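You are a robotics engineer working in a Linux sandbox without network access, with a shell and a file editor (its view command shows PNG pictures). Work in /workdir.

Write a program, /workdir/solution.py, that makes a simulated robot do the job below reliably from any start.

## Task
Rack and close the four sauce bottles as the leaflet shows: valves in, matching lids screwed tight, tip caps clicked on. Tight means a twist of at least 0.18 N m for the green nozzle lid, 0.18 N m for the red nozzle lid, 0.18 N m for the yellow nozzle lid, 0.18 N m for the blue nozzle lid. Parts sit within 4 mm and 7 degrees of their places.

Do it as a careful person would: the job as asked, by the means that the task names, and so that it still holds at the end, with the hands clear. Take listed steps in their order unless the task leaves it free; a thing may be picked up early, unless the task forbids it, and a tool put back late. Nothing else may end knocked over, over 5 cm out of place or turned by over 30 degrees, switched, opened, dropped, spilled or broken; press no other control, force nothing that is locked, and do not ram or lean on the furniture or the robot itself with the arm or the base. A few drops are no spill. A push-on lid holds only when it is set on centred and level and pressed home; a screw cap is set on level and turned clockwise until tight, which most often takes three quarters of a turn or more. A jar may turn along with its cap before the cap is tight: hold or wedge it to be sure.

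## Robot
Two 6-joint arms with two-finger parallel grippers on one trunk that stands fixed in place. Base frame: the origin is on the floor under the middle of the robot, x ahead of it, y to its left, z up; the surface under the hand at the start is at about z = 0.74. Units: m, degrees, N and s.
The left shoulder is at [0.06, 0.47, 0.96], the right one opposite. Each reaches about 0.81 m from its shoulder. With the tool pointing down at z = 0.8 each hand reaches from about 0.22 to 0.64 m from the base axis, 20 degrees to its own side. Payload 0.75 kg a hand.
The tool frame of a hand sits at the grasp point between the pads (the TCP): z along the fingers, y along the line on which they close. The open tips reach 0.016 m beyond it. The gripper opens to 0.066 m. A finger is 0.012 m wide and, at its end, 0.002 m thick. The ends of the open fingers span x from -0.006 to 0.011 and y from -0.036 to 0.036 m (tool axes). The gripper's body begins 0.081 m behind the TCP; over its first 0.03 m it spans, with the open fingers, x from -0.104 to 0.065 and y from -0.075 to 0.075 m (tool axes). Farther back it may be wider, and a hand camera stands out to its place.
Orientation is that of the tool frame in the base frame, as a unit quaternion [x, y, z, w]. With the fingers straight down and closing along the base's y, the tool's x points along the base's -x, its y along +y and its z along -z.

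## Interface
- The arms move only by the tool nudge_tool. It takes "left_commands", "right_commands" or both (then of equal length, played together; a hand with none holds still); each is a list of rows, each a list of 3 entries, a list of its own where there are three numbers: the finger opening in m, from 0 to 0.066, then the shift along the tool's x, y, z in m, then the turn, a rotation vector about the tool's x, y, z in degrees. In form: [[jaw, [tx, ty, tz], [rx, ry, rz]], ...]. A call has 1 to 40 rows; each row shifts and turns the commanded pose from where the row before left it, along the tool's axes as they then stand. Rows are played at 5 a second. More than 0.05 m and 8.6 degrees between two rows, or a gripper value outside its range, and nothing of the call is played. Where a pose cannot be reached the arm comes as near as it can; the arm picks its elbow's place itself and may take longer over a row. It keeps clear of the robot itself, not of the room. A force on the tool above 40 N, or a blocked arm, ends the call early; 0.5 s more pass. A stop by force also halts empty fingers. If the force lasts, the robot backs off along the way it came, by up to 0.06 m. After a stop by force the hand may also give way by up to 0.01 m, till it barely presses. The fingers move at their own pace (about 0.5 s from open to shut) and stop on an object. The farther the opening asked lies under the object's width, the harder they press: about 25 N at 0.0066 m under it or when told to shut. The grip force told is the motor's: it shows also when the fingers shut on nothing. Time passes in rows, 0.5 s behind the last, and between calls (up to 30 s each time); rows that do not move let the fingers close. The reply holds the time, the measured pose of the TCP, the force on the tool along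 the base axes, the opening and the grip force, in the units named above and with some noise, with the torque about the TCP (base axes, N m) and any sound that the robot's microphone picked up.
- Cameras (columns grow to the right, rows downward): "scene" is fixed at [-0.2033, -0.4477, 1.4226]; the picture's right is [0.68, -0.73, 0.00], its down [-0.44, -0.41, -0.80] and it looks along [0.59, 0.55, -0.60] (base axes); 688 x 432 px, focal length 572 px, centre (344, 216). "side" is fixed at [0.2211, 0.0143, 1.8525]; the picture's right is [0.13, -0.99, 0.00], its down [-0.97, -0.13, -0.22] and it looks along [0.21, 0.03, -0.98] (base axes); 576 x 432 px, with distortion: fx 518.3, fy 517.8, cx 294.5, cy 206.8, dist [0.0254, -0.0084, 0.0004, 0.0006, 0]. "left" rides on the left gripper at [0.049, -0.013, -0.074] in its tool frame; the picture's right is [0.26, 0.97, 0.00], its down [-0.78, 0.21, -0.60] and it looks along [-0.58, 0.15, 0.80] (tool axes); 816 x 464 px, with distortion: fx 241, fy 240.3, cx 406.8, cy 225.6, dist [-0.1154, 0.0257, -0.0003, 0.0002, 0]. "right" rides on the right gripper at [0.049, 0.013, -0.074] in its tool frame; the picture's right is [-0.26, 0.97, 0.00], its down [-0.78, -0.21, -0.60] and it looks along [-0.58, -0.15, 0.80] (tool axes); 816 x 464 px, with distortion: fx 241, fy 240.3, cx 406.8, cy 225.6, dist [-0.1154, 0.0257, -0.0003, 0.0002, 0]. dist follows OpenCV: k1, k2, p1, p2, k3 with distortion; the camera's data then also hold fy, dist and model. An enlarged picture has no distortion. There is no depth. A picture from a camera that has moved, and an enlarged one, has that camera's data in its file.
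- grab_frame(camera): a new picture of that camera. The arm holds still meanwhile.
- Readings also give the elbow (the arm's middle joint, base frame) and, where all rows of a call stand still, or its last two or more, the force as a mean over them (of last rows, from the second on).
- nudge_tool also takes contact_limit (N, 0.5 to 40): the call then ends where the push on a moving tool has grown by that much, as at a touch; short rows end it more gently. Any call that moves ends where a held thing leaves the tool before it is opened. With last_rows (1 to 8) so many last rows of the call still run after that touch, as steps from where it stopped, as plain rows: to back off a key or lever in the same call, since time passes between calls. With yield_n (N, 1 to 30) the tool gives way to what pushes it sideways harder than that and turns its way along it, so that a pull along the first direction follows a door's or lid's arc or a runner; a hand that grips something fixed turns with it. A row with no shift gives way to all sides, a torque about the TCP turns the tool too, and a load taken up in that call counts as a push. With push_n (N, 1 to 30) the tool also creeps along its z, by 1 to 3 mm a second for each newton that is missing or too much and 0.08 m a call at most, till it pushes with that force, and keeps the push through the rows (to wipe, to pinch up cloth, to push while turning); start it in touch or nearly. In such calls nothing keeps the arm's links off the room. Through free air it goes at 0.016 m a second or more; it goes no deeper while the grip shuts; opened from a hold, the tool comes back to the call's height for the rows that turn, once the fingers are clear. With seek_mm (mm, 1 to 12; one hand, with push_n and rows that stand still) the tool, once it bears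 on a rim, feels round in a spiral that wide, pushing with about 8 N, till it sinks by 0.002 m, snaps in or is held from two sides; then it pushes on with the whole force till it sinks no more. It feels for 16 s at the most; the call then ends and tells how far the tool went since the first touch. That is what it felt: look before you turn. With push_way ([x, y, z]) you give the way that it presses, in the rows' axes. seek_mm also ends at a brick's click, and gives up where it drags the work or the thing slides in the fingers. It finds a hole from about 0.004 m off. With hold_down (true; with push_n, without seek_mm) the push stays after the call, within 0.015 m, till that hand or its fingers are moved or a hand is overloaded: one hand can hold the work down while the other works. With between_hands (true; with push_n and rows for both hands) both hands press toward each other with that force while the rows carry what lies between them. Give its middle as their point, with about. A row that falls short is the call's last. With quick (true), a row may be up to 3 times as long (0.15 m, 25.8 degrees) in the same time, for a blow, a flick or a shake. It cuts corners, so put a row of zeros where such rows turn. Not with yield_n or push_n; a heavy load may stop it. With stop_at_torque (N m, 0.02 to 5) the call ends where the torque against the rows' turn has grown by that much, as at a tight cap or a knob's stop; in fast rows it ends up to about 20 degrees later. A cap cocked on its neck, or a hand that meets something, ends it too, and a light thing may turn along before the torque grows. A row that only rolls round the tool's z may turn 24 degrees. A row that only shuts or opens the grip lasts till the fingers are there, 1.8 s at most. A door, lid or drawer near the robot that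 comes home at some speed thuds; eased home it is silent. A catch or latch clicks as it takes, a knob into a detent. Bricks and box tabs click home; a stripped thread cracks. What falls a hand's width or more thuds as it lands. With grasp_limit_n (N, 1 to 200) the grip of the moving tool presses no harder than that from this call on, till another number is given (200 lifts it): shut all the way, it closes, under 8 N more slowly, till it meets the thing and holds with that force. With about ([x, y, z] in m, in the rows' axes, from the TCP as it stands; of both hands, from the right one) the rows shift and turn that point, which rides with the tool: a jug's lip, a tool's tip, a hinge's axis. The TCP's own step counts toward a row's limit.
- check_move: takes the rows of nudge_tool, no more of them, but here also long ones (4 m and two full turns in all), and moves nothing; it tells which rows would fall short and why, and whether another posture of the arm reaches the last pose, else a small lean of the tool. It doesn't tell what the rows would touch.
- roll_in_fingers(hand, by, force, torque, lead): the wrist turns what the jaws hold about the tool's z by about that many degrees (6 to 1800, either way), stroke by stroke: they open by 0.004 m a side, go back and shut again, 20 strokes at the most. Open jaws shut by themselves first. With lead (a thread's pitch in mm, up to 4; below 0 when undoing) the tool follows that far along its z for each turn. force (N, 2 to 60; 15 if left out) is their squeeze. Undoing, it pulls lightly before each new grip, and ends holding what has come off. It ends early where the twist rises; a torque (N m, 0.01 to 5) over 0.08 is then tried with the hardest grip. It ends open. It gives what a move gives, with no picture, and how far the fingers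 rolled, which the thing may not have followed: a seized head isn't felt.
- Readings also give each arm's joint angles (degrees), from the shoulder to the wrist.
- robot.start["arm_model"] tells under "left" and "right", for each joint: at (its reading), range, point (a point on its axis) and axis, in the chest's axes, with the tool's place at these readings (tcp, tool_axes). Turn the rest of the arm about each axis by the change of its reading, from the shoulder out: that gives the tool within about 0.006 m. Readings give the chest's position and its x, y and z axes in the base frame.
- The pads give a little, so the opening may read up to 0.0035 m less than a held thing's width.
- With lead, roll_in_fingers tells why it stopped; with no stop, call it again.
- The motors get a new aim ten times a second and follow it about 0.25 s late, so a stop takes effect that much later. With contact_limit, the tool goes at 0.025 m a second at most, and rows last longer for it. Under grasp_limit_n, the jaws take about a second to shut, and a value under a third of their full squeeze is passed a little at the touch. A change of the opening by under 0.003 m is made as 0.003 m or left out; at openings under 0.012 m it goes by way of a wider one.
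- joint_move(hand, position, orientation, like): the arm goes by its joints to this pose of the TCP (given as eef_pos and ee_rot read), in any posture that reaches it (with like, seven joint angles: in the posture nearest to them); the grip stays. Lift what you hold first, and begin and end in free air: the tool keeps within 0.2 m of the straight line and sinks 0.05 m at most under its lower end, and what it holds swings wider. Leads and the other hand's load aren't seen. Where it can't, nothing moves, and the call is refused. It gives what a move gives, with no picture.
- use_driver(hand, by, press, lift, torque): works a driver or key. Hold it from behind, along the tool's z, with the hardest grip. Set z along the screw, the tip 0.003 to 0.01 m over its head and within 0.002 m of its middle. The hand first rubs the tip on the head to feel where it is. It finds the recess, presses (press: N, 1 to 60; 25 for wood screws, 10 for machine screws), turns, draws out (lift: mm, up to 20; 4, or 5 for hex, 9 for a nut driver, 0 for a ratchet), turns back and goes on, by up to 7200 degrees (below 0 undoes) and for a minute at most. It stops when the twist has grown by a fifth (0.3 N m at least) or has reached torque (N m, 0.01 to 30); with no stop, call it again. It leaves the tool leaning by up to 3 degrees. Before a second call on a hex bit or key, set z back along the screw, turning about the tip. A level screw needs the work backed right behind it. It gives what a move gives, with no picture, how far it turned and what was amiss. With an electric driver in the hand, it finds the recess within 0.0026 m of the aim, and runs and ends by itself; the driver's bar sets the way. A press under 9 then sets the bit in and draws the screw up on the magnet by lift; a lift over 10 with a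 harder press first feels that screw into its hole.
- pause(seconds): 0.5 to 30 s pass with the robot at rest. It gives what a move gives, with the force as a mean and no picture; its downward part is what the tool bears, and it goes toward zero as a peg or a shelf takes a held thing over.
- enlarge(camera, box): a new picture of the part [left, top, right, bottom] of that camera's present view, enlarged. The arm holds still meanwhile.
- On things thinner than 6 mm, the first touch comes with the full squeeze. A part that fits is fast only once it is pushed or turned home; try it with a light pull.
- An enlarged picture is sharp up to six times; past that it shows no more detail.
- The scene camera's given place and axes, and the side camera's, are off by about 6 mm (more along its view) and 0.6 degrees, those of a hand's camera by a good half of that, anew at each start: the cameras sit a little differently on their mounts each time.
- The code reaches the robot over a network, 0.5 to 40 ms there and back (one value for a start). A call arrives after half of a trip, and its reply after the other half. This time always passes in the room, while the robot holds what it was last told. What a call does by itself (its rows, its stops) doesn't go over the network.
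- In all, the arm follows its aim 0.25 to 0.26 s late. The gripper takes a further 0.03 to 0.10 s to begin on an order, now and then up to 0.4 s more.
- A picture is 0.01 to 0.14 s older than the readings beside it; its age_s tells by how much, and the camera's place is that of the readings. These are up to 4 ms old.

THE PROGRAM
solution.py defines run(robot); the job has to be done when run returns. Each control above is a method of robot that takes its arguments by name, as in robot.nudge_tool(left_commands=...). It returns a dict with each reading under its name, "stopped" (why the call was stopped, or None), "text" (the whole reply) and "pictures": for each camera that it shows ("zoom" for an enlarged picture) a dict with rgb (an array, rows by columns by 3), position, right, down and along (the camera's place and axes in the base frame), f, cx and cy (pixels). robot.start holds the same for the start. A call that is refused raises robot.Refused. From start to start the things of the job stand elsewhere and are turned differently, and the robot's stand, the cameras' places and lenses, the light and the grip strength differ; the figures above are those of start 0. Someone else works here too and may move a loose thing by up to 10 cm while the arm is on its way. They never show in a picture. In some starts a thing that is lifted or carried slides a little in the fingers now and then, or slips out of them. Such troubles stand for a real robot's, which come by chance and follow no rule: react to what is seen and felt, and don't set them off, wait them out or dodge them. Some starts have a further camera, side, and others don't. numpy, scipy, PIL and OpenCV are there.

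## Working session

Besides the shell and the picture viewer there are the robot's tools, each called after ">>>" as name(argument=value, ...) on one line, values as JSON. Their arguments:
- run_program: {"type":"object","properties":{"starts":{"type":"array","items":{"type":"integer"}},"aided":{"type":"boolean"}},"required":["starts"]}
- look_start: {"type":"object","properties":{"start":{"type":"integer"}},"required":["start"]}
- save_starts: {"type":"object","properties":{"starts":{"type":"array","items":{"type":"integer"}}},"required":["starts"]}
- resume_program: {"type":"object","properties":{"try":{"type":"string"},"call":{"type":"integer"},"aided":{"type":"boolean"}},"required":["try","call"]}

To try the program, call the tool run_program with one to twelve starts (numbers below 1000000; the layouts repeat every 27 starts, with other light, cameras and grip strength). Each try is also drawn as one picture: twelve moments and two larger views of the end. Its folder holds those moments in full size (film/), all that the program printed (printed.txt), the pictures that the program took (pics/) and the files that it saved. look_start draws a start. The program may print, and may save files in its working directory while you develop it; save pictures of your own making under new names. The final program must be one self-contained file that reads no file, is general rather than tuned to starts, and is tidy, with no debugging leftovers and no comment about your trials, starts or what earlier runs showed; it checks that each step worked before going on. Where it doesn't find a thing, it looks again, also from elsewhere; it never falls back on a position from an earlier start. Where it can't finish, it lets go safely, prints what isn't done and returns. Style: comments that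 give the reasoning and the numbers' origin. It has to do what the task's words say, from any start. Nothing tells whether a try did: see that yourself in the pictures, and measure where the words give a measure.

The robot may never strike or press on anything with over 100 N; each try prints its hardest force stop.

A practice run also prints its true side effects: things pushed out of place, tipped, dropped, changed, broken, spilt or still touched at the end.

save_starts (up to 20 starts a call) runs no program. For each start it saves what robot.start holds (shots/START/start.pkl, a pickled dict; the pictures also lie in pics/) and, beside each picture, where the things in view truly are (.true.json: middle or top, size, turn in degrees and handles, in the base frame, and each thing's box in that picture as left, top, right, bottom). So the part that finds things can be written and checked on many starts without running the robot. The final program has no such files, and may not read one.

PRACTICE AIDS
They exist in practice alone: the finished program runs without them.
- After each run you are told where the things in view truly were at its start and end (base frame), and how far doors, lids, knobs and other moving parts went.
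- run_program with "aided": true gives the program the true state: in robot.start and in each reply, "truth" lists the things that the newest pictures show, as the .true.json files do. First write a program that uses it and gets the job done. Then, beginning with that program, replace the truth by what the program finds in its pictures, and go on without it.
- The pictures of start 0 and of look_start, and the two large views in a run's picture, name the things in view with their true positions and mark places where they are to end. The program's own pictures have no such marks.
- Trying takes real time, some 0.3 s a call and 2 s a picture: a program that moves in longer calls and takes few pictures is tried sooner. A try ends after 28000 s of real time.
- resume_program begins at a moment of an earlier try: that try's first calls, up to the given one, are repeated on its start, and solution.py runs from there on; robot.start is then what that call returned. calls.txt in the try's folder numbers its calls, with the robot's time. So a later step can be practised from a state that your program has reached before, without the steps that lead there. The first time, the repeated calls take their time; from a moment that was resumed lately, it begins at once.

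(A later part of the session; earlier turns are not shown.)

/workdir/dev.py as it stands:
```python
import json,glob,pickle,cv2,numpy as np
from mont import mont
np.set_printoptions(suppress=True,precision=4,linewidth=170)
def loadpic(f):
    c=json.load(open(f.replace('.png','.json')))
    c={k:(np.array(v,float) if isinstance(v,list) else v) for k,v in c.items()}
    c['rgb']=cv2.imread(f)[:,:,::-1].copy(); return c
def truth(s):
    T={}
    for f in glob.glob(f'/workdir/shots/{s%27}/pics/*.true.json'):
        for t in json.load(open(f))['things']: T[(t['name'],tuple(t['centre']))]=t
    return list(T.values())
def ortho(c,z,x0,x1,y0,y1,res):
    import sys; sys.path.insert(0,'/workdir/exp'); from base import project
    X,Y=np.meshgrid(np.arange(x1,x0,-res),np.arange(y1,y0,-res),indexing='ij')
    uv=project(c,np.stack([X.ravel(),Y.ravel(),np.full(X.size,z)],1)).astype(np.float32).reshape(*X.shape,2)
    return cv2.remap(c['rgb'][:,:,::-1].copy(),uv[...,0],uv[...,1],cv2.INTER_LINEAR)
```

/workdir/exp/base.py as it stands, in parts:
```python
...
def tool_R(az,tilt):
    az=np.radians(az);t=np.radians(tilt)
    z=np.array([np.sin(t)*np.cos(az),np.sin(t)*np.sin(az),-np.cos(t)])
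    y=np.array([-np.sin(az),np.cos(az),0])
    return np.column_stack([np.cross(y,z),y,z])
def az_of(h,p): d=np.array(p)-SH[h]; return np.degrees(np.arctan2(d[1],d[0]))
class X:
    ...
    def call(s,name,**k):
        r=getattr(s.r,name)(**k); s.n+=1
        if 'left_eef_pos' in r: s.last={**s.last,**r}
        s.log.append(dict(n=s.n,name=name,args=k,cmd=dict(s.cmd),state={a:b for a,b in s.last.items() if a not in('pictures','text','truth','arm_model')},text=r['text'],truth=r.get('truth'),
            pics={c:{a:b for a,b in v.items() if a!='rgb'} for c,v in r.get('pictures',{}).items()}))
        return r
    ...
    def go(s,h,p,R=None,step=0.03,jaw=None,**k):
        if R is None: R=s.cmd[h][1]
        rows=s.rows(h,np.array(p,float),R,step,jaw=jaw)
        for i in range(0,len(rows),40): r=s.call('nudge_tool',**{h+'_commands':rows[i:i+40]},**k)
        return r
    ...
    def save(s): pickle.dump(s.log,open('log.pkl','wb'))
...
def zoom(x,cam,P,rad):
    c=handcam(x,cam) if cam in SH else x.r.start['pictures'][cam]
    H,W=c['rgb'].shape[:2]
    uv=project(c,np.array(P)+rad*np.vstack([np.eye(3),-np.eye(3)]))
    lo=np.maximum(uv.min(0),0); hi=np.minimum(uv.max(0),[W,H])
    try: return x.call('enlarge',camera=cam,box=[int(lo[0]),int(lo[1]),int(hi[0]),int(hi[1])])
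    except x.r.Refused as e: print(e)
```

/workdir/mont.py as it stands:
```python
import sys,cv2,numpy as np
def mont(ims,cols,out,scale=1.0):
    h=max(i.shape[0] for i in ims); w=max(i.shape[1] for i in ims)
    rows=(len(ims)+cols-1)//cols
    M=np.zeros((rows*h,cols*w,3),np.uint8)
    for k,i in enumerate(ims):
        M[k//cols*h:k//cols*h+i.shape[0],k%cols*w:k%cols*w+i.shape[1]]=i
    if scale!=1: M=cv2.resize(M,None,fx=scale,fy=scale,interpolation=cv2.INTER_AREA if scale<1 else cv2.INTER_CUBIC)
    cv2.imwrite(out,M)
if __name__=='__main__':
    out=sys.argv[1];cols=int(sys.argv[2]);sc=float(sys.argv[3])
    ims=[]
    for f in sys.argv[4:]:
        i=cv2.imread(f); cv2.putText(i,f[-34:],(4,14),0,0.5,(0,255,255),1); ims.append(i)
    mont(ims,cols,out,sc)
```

View /workdir/v/a.png

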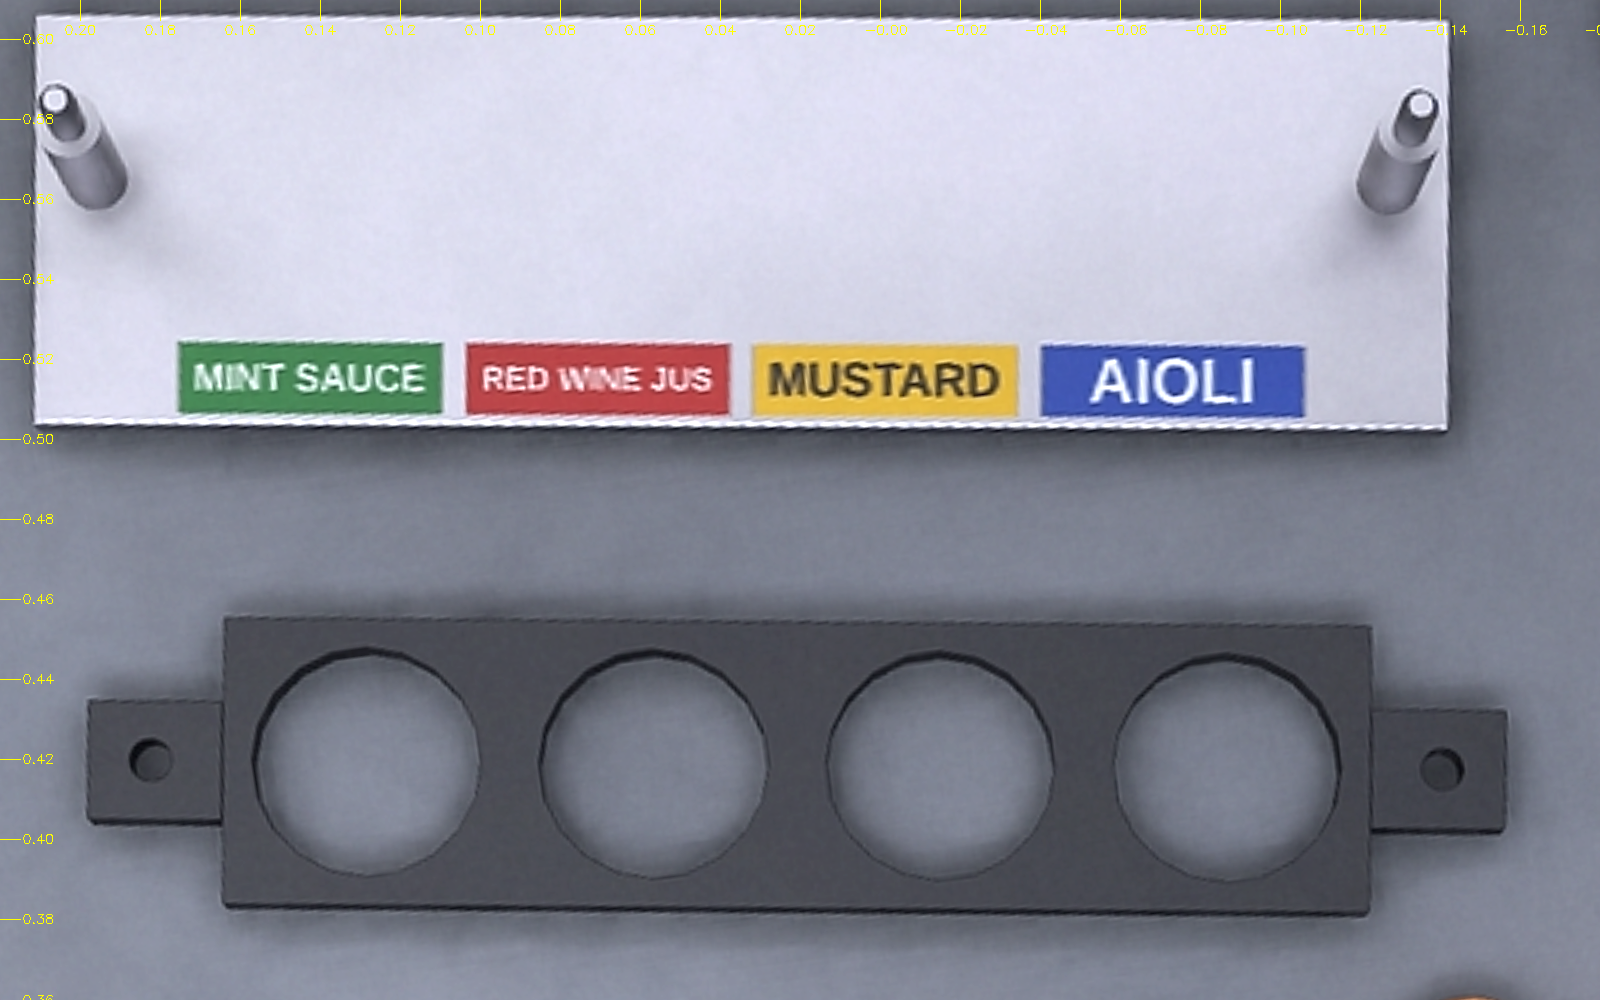

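```bash
cd /workdir; cat > t1.py <<'E'
from dev import *
from scipy import ndimage as ni
res=0.001;x0,x1,y0,y1=0.3,0.75,-0.35,0.35
out={}
SH={'L':np.array([0.06,0.47]),'R':np.array([0.06,-0.47])}
def need(D,z,L=0.600):
    for t in range(0,91):
        dz=z+0.1997*np.cos(np.radians(t))-0.96
        if np.hypot(D-0.1997*np.sin(np.radians(t)),dz)<=L: return t
    return 99
for s in range(27):
    acc=0;ms=[]
    for cam in('scene','side'):
        c=loadpic(f'shots/{s}/pics/000_{cam}.png')
        o=ortho(c,0.748,x0,x1,y0,y1,res).astype(np.float32)
        med=np.median(o[o.sum(2)>0],0); o=o/med*80
        hsv=cv2.cvtColor(o/255,cv2.COLOR_BGR2HSV);H,S=hsv[...,0],hsv[...,1]
        ms.append([((abs((H-h+180)%360-180)<w)&(S>0.35)).astype(np.float32) for h,w in((135,35),(0,14),(45,12),(225,20))])
    m=np.maximum(*np.array(ms)); best=(0,)
    for a in np.arange(-8,8.1,0.5):
        sc=0
        for k in range(4):
            K=np.zeros((81,321),np.float32); rr,cc=np.mgrid[-40:41,-160:161]; X=-rr;Y=-cc
            ca,sa=np.cos(np.radians(a)),np.sin(np.radians(a)); u=ca*X+sa*Y; v=-sa*X+ca*Y-(108-72*k)
            K[(abs(u)<14)&(abs(v)<38)]=-1;K[(abs(u)<9)&(abs(v)<33)]=1
            sc=sc+cv2.filter2D(m[k],-1,K)
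        i=np.unravel_index(sc.argmax(),sc.shape)
        if sc[i]>best[0]: best=(sc[i],x1-i[0]*res,y1-i[1]*res,a)
    _,x,y,a=best; ex=np.array([np.cos(np.radians(a)),np.sin(np.radians(a))]); ey=np.array([-ex[1],ex[0]])
    c=np.array([x,y])+0.05*ex; out[s]=(*c,a)
    pl=[t for t in truth(s) if 'plate' in t['name']][0]['centre']
    D=[[np.linalg.norm(c+ey*(0.108-0.072*k)-SH[h]) for k in range(4)] for h in 'LR']
    print(s,int(best[0]),c.round(3),a,'d plate',(c-pl[:2]).round(3),'L',[need(d,0.91) for d in D[0]],'R',[need(d,0.91) for d in D[1]],np.min(D,0).round(3))
pickle.dump(out,open('racks.pkl','wb'))
for s in range(27):
    o=[]
    for t in truth(s):
        d=min(np.linalg.norm(np.array(t['centre'][:2])-SH[h]) for h in 'LR'); n=need(d,{'bottle':0.86}.get(t['name'].split()[-1],0.755))
        if n>15 and 'plate' not in t['name']:o.append((t['name'],n))
    print(s,o,end='; ')
E
python3 t1.py
```

```text
0 2530 [0.566 0.035] -0.5 d plate [0.149 0.014] L [7, 18, 32, 48] R [78, 48, 31, 18] [0.603 0.645 0.689 0.642]
1 3201 [0.445 0.04 ] 0.5 d plate [ 0.107 -0.012] L [0, 0, 7, 23] R [43, 25, 9, 0] [0.501 0.55  0.604 0.558]
2 2527 [0.51  0.039] 0.5 d plate [0.132 0.004] L [0, 5, 19, 35] R [57, 36, 21, 7] [0.553 0.598 0.648 0.604]
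3 2300 [ 0.459 -0.054] 0.5 d plate [0.118 0.009] L [0, 14, 31, 50] R [22, 7, 0, 0] [0.575 0.603 0.552 0.505]
4 2722 [0.575 0.043] -0.5 d plate [0.137 0.008] L [8, 19, 32, 48] R [99, 52, 35, 21] [0.607 0.647 0.693 0.654]
5 2283 [0.456 0.087] 0.5 d plate [0.118 0.002] L [0, 0, 0, 15] R [62, 38, 21, 6] [0.481 0.526 0.576 0.6  ]
6 902 [0.464 0.034] 2.5 d plate [0.141 0.005] L [0, 0, 12, 28] R [44, 27, 11, 0] [0.517 0.567 0.619 0.569]
7 2373 [0.498 0.034] -0.5 d plate [ 0.122 -0.005] L [0, 4, 18, 34] R [52, 33, 17, 3] [0.548 0.594 0.64  0.589]
8 2413 [ 0.47  -0.012] 0.5 d plate [0.132 0.003] L [0, 7, 23, 40] R [34, 18, 3, 0] [0.554 0.605 0.589 0.54 ]
9 2832 [ 0.461 -0.022] -0.5 d plate [ 0.123 -0.007] L [0, 8, 24, 41] R [30, 14, 0, 0] [0.556 0.608 0.574 0.525]
10 2651 [ 0.555 -0.116] 0.5 d plate [0.131 0.   ] L [31, 47, 78, 99] R [27, 14, 3, 0] [0.677 0.63  0.589 0.554]
11 2835 [0.555 0.047] -0.5 d plate [0.107 0.074] L [2, 14, 27, 43] R [83, 48, 31, 17] [0.588 0.629 0.675 0.641]
12 2576 [0.563 0.095] -0.5 d plate [0.116 0.052] L [0, 8, 20, 33] R [99, 68, 44, 28] [0.571 0.607 0.65  0.679]
13 2609 [0.464 0.02 ] 0.5 d plate [ 0.14  -0.007] L [0, 0, 15, 31] R [41, 24, 8, 0] [0.528 0.578 0.608 0.557]
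14 2923 [ 0.566 -0.018] -0.5 d plate [0.127 0.013] L [15, 28, 44, 66] R [53, 35, 21, 9] [0.634 0.679 0.655 0.611]
15 2991 [ 0.512 -0.113] -0.5 d plate [0.124 0.002] L [22, 38, 58, 99] R [20, 6, 0, 0] [0.649 0.599 0.554 0.515]
16 2889 [ 0.611 -0.011] -0.5 d plate [0.119 0.007] L [24, 37, 54, 99] R [74, 48, 33, 20] [0.666 0.709 0.694 0.652]
17 2627 [ 0.563 -0.028] 0.5 d plate [0.135 0.016] L [16, 29, 45, 71] R [49, 33, 19, 7] [0.635 0.682 0.647 0.605]
18 2937 [0.503 0.026] -0.5 d plate [0.115 0.012] L [0, 7, 21, 37] R [51, 32, 17, 2] [0.557 0.603 0.638 0.588]
19 2827 [ 0.52 -0.06] -0.5 d plate [0.132 0.005] L [13, 27, 44, 70] R [32, 17, 4, 0] [0.625 0.641 0.592 0.549]
20 2834 [ 0.611 -0.006] -0.5 d plate [0.139 0.065] L [24, 36, 52, 99] R [77, 49, 34, 21] [0.664 0.706 0.697 0.655]
21 2633 [0.453 0.097] -0.5 d plate [ 0.118 -0.008] L [0, 0, 0, 12] R [66, 41, 23, 7] [0.475 0.518 0.567 0.603]
22 1688 [0.466 0.082] -2.5 d plate [ 0.124 -0.005] L [0, 0, 2, 17] R [64, 39, 21, 5] [0.497 0.539 0.586 0.598]
23 2808 [0.518 0.025] -0.5 d plate [0.13  0.026] L [0, 10, 24, 40] R [54, 35, 19, 5] [0.57  0.615 0.648 0.599]
24 2916 [0.52  0.035] 0.5 d plate [ 0.133 -0.001] L [0, 8, 22, 38] R [58, 38, 22, 8] [0.563 0.608 0.657 0.609]
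25 2872 [ 0.569 -0.015] -1.0 d plate [0.131 0.   ] L [16, 28, 43, 66] R [56, 37, 22, 10] [0.635 0.679 0.659 0.615]
26 3093 [0.523 0.025] 0.5 d plate [ 0.133 -0.074] L [0, 11, 25, 41] R [55, 36, 21, 7] [0.572 0.617 0.652 0.604]
0 [('drip valve', 35), ('red nozzle lid', 18)]; 1 [('green nozzle lid', 18)]; 2 []; 3 []; 4 [('yellow nozzle lid', 21)]; 5 []; 6 [('red nozzle lid', 18)]; 7 [('green nozzle lid', 16)]; 8 [('drip valve', 26)]; 9 []; 10 [('mustard bottle', 16)]; 11 [('drip valve', 27), ('red tip cap', 28)]; 12 [('yellow nozzle lid', 34)]; 13 [('yellow tip cap', 21)]; 14 [('yellow nozzle lid', 23)]; 15 []; 16 [('mustard bottle', 25), ('drip valve', 22), ('yellow tip cap', 20)]; 17 [('red wine jus bottle', 35), ('green tip cap', 19), ('red nozzle lid', 17)]; 18 []; 19 [('mustard bottle', 16), ('blue nozzle lid', 17)]; 20 [('mint sauce bottle', 19), ('green tip cap', 32), ('yellow nozzle lid', 46)]; 21 [('red nozzle lid', 16)]; 22 [('blue nozzle lid', 16)]; 23 []; 24 [('drip valve', 30), ('aioli bottle', 26)]; 25 [('blue nozzle lid', 32)]; 26 [('mint sauce bottle', 28)]; 
```

```bash
cd /workdir; cat > exp/e3.py <<'E'
def run(robot):
    x=X(robot); t0=time.time()
    pl=[t for t in robot.start['truth'] if 'plate' in t['name']][0]['centre']
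    x.go('left',[0.25,0.55,1.12],tool_R(0,0)); x.go('right',[0.25,-0.55,1.12],tool_R(0,0))
    x.call('grab_frame',camera='scene'); x.call('grab_frame',camera='side')
    zoom(x,'side',[pl[0]+0.07,pl[1],0.75],0.17)
    if abs(pl[0]-0.417)<0.002:
        h='right'; cp=robot.start['pictures']['side']['position']; p=np.array([0.50,0.0,0.92]); d=p-cp; d/=np.linalg.norm(d)
        z=np.array([0.5,0.8,0]); z-=d*(d@z); z/=np.linalg.norm(z); R=np.column_stack([d,np.cross(z,d),z])
        x.go(h,p+[0,0,0.08],R); x.go(h,p,R); zoom(x,'side',p-0.09*z,0.13); zoom(x,'side',p-0.03*z,0.055)
        x.go(h,p,R@Rot.from_euler('z',90,degrees=True).as_matrix()); zoom(x,'side',p-0.09*z,0.13); zoom(x,'side',p-0.03*z,0.055)
        x.go(h,p+[0,0,0.08],R)
        x.go(h,[0.3,-0.4,0.95],tool_R(20,40))
        q=np.array([0.30,-0.385,0.785]); x.go(h,q+[0,0,0.05],tool_R(60,45)); x.go(h,q)
        for P,rad in (([0.348,-0.292,0.75],0.025),([0.409,-0.238,0.767],0.04),([0.338,-0.148,0.751],0.03),([0.566,-0.127,0.78],0.06)): zoom(x,h,P,rad)
        x.go(h,q+[0,0,0.15]); x.go('right',[0.25,-0.55,1.12],tool_R(0,0))
    rng=np.random.default_rng(1)
    for h,sg in (('right',-1),('left',1)):
        for i in range(18):
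            while True:
                p=np.array([rng.uniform(pl[0]-0.05,pl[0]+0.17),pl[1]+sg*rng.uniform(-0.08,0.25),rng.uniform(0.93 if sg>0 else 0.88,1.0)])
                R=tool_R(az_of(h,p)+rng.uniform(-45,45),rng.uniform(5,45))
                if np.linalg.norm(p-0.2*R[:,2]-SH[h])<0.595: break
            x.go(h,p,R,step=0.04); x.call('grab_frame',camera=h)
        x.go(h,[0.25,0.55*sg,1.12],tool_R(0,0))
    x.save(); print(t0,time.time())
E
cat exp/base.py exp/e3.py > solution.py
```

```text
(no output)
```

>>> run_program(starts=[0,8,16], aided=true)

```text
start 0: the program ran to its end; ended at 108 s after 96 calls; force stops 0; side effects: none; picture: runs/006_start0/film.png
truly, at the start (base frame, m): black bottle plate middle [0.417, 0.021, 0.745], turned -90.0 degrees; mint sauce bottle middle [0.587, 0.31, 0.807], turned -117.0 degrees; drip valve middle [0.318, 0.231, 0.751], turned -141.0 degrees; red wine jus bottle middle [0.341, 0.347, 0.807], turned 67.0 degrees; drip valve middle [0.77, 0.408, 0.751], turned 109.0 degrees; mustard bottle middle [0.673, 0.344, 0.807], turned 174.0 degrees; drip valve middle [0.338, -0.148, 0.751], turned -113.0 degrees; aioli bottle middle [0.505, 0.334, 0.807], turned 2.0 degrees; drip valve middle [0.463, -0.312, 0.751], turned 29.0 degrees; green nozzle lid middle [0.562, -0.286, 0.767], turned -78.0 degrees; green tip cap middle [0.348, -0.292, 0.75], turned 124.0 degrees; red nozzle lid middle [0.69, -0.274, 0.767], turned 0.0 degrees; red tip cap middle [0.402, -0.295, 0.75], turned -111.0 degrees; yellow nozzle lid middle [0.409, -0.238, 0.767], turned -99.0 degrees; yellow tip cap middle [0.497, -0.229, 0.75], turned -113.0 degrees; blue nozzle lid middle [0.607, -0.211, 0.767],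 turned -100.0 degrees
truly, at the end (base frame, m): black bottle plate middle [0.417, 0.021, 0.745], turned -90.0 degrees; mint sauce bottle middle [0.587, 0.31, 0.807], turned -117.0 degrees; drip valve middle [0.318, 0.231, 0.751], turned -141.0 degrees; red wine jus bottle middle [0.341, 0.347, 0.807], turned 67.0 degrees; drip valve middle [0.77, 0.408, 0.751], turned 109.0 degrees; mustard bottle middle [0.673, 0.344, 0.807], turned 174.0 degrees; drip valve middle [0.338, -0.148, 0.751], turned -113.0 degrees; aioli bottle middle [0.505, 0.334, 0.807], turned 2.0 degrees; drip valve middle [0.463, -0.312, 0.751], turned 29.0 degrees; green nozzle lid middle [0.562, -0.286, 0.767], turned -78.0 degrees; green tip cap middle [0.348, -0.292, 0.75], turned 124.0 degrees; red nozzle lid middle [0.69, -0.274, 0.767], turned 0.0 degrees; red tip cap middle [0.402, -0.295, 0.75], turned -111.0 degrees; yellow nozzle lid middle [0.409, -0.238, 0.767], turned -99.0 degrees; yellow tip cap middle [0.497, -0.229, 0.75], turned -113.0 degrees; blue nozzle lid middle [0.607, -0.211, 0.767], turned -100.0 degrees
1798155003.6240041 1798155120.4027836

start 8: the program ran to its end; ended at 87 s after 79 calls; force stops 0; side effects: none; picture: runs/006_start8/film.png
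truly, at the start (base frame, m): black bottle plate middle [0.338, -0.015, 0.745], turned -90.0 degrees; mint sauce bottle middle [0.477, 0.283, 0.807], turned 3.0 degrees; drip valve middle [0.361, 0.322, 0.751], turned -99.0 degrees; red wine jus bottle middle [0.355, 0.231, 0.807], turned -72.0 degrees; drip valve middle [0.236, 0.102, 0.751], turned 68.0 degrees; mustard bottle middle [0.567, 0.285, 0.807], turned -95.0 degrees; drip valve middle [0.716, -0.267, 0.751], turned 160.0 degrees; aioli bottle middle [0.257, 0.299, 0.807], turned 100.0 degrees; drip valve middle [0.582, -0.281, 0.751], turned 176.0 degrees; green nozzle lid middle [0.252, -0.158, 0.767], turned -63.0 degrees; green tip cap middle [0.21, -0.068, 0.75], turned 98.0 degrees; red nozzle lid middle [0.502, -0.262, 0.767], turned 85.0 degrees; red tip cap middle [0.275, 0.214, 0.75], turned -34.0 degrees; yellow nozzle lid middle [0.395, -0.269, 0.767], turned 73.0 degrees; yellow tip cap middle [0.55, 0.076, 0.75], turned 94.0 degrees; blue nozzle lid middle [0.553, -0.132, 0.767], turned 176.0 degrees
truly, at the end (base frame, m): black bottle plate middle [0.338, -0.015, 0.745], turned -90.0 degrees; mint sauce bottle middle [0.477, 0.283, 0.807], turned 3.0 degrees; drip valve middle [0.361, 0.322, 0.751], turned -99.0 degrees; red wine jus bottle middle [0.355, 0.231, 0.807], turned -72.0 degrees; drip valve middle [0.236, 0.102, 0.751], turned 68.0 degrees; mustard bottle middle [0.567, 0.285, 0.807], turned -95.0 degrees; drip valve middle [0.716, -0.267, 0.751], turned 160.0 degrees; aioli bottle middle [0.257, 0.299, 0.807], turned 100.0 degrees; drip valve middle [0.582, -0.281, 0.751], turned 176.0 degrees; green nozzle lid middle [0.252, -0.158, 0.767], turned -63.0 degrees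; green tip cap middle [0.21, -0.068, 0.75], turned 98.0 degrees; red nozzle lid middle [0.502, -0.262, 0.767], turned 85.0 degrees; red tip cap middle [0.275, 0.214, 0.75], turned -34.0 degrees; yellow nozzle lid middle [0.395, -0.269, 0.767], turned 73.0 degrees; yellow tip cap middle [0.55, 0.076, 0.75], turned 94.0 degrees; blue nozzle lid middle [0.553, -0.132, 0.767], turned 176.0 degrees
1798155005.9957216 1798155101.4475226

start 16: the program ran to its end; ended at 84 s after 79 calls; force stops 0; side effects: none; picture: runs/006_start16/film.png
truly, at the start (base frame, m): black bottle plate middle [0.492, -0.018, 0.745], turned -92.0 degrees; mint sauce bottle middle [0.401, 0.358, 0.807], turned -59.0 degrees; drip valve middle [0.481, 0.274, 0.751], turned 95.0 degrees; red wine jus bottle middle [0.395, 0.092, 0.807], turned -137.0 degrees; drip valve middle [0.669, 0.339, 0.751], turned -54.0 degrees; mustard bottle middle [0.687, 0.212, 0.807], turned -100.0 degrees; drip valve middle [0.709, -0.29, 0.751], turned -150.0 degrees; aioli bottle middle [0.558, 0.33, 0.807], turned 58.0 degrees; drip valve middle [0.429, -0.357, 0.751], turned 18.0 degrees; green nozzle lid middle [0.524, -0.306, 0.767], turned -79.0 degrees; green tip cap middle [0.538, -0.24, 0.75], turned -60.0 degrees; red nozzle lid middle [0.604, -0.323, 0.767], turned -94.0 degrees; red tip cap middle [0.42, -0.09, 0.75], turned -125.0 degrees; yellow nozzle lid middle [0.39, -0.274, 0.767], turned 27.0 degrees; yellow tip cap middle [0.714, -0.346, 0.75], turned 128.0 degrees; blue nozzle lid middle [0.608, -0.253, 0.767], turned -87.0 degrees
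truly, at the end (base frame, m): black bottle plate middle [0.492, -0.018, 0.745], turned -92.0 degrees; mint sauce bottle middle [0.401, 0.358, 0.807], turned -59.0 degrees; drip valve middle [0.481, 0.274, 0.751], turned 95.0 degrees; red wine jus bottle middle [0.395, 0.092, 0.807], turned -137.0 degrees; drip valve middle [0.669, 0.339, 0.751], turned -54.0 degrees; mustard bottle middle [0.687, 0.212, 0.807], turned -100.0 degrees; drip valve middle [0.709, -0.29, 0.751], turned -150.0 degrees; aioli bottle middle [0.558, 0.33, 0.807], turned 58.0 degrees; drip valve middle [0.429, -0.357, 0.751], turned 18.0 degrees; green nozzle lid middle [0.524, -0.306, 0.767], turned -79.0 degrees; green tip cap middle [0.538, -0.24, 0.75], turned -60.0 degrees; red nozzle lid middle [0.604, -0.323, 0.767], turned -94.0 degrees; red tip cap middle [0.42, -0.09, 0.75], turned -125.0 degrees; yellow nozzle lid middle [0.39, -0.274, 0.767], turned 27.0 degrees; yellow tip cap middle [0.714, -0.346, 0.75], turned 128.0 degrees; blue nozzle lid middle [0.608, -0.253, 0.767], turned -87.0 degrees
1798155003.5811305 1798155101.372903
```

```bash
cd /workdir; ls runs; d=$(ls -d runs/*start0 | tail -1); python3 - <<E
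from dev import *
fs=sorted(glob.glob('$d/pics/*zoom.png'))[1:5]
mont([cv2.convertScaleAbs(cv2.imread(f),alpha=1.8) for f in fs],2,'v/a.png',1.4)
for f in fs:
    c=loadpic(f); print(f,c['f'], np.dot(np.array([0.5,0,0.92])-c['position'],c['along'])/c['f']/1.4*1000,'mm/px')
E
```

```text
003_start0
004_start0
005_start0
006_start0
006_start16
006_start8
runs/006_start0/pics/010_zoom.png 1682.2 0.4117803938719704 mm/px
runs/006_start0/pics/011_zoom.png 4025.3 0.17208580194555154 mm/px
runs/006_start0/pics/013_zoom.png 1682.2 0.4117803938719704 mm/px
runs/006_start0/pics/014_zoom.png 4025.3 0.17208580194555154 mm/px
```

View /workdir/v/a.png

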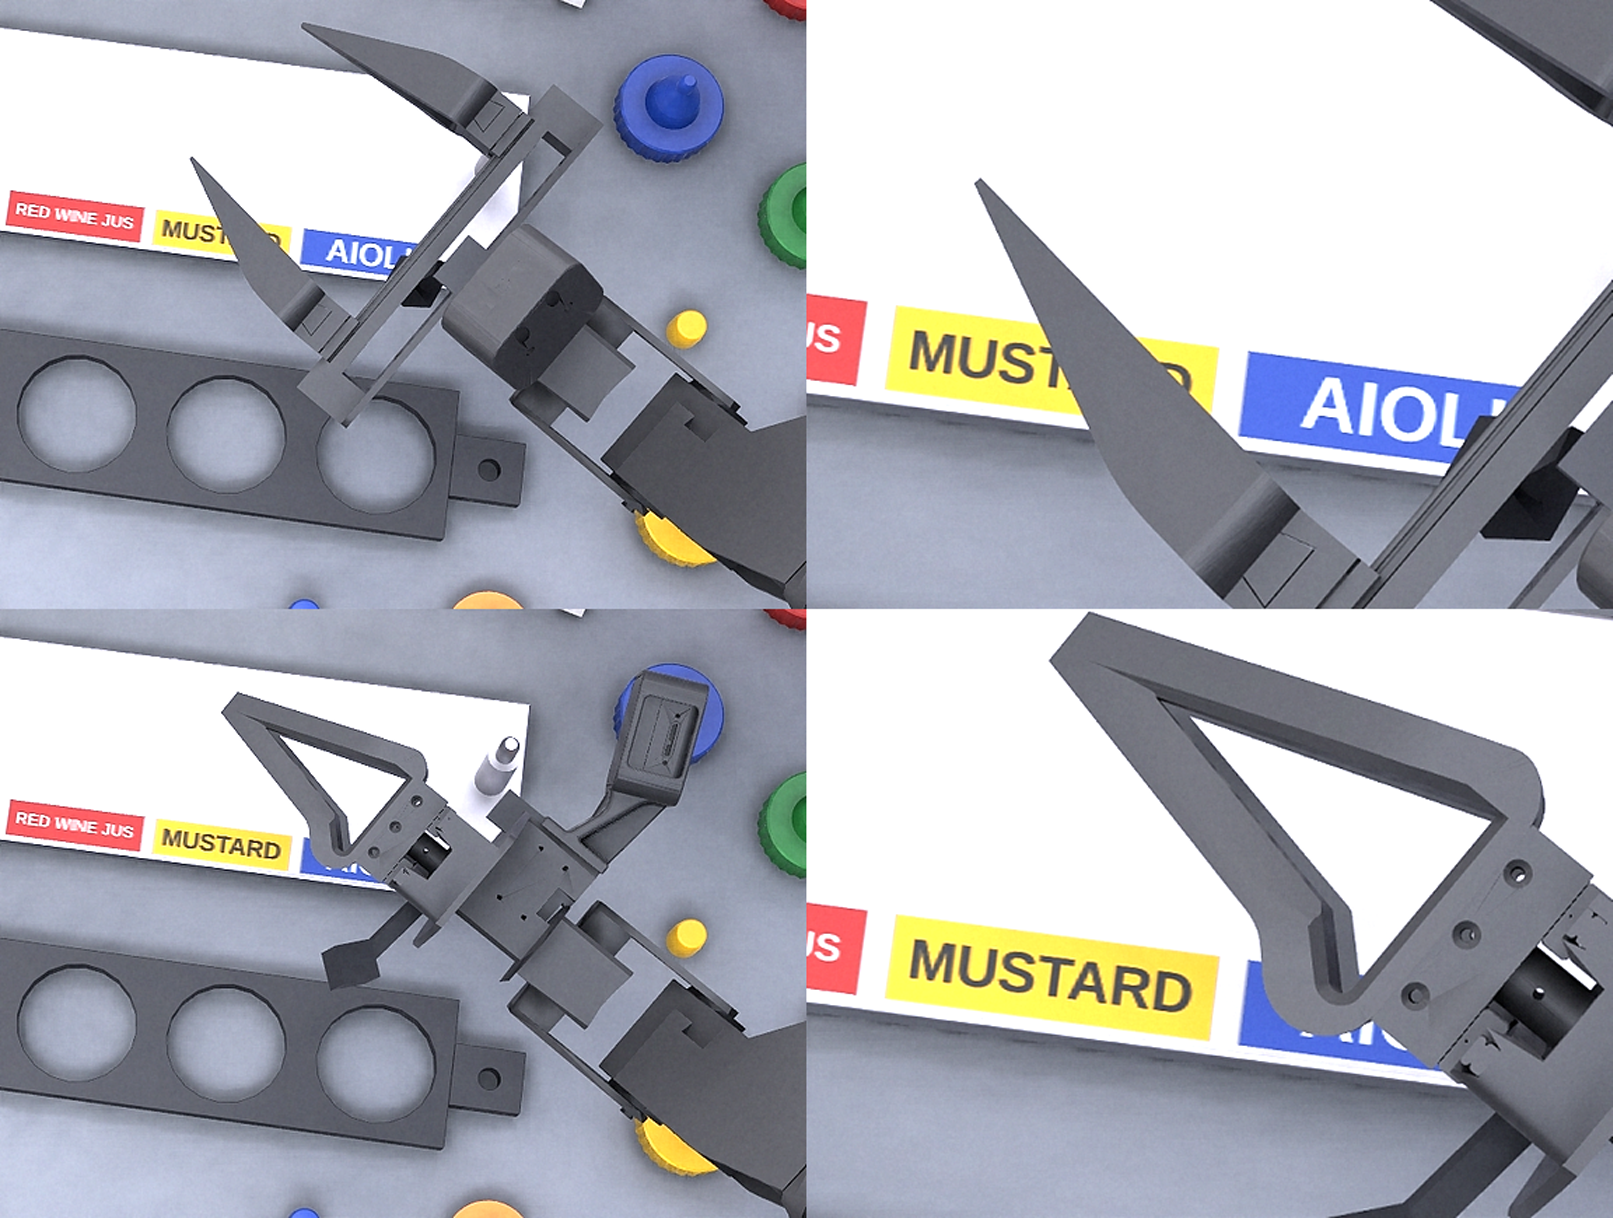

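```bash
cd /workdir; python3 - <<E
from dev import *
fs=sorted(glob.glob('runs/006_start0/pics/*zoom.png'))[5:9]
mont([cv2.convertScaleAbs(cv2.imread(f)[::-1,::-1],alpha=1.3) for f in fs],2,'v/a.png',1.0)
for f in fs:
    c=loadpic(f); print(f,c['f'],c['position'])
E
```

```text
runs/006_start0/pics/021_zoom.png 2098.7 [ 0.2541 -0.4571  0.8833]
runs/006_start0/pics/022_zoom.png 1731.2 [ 0.254  -0.457   0.8831]
runs/006_start0/pics/023_zoom.png 2490.0 [ 0.254 -0.457  0.883]
runs/006_start0/pics/024_zoom.png 1823.3 [ 0.2538 -0.457   0.8828]
```

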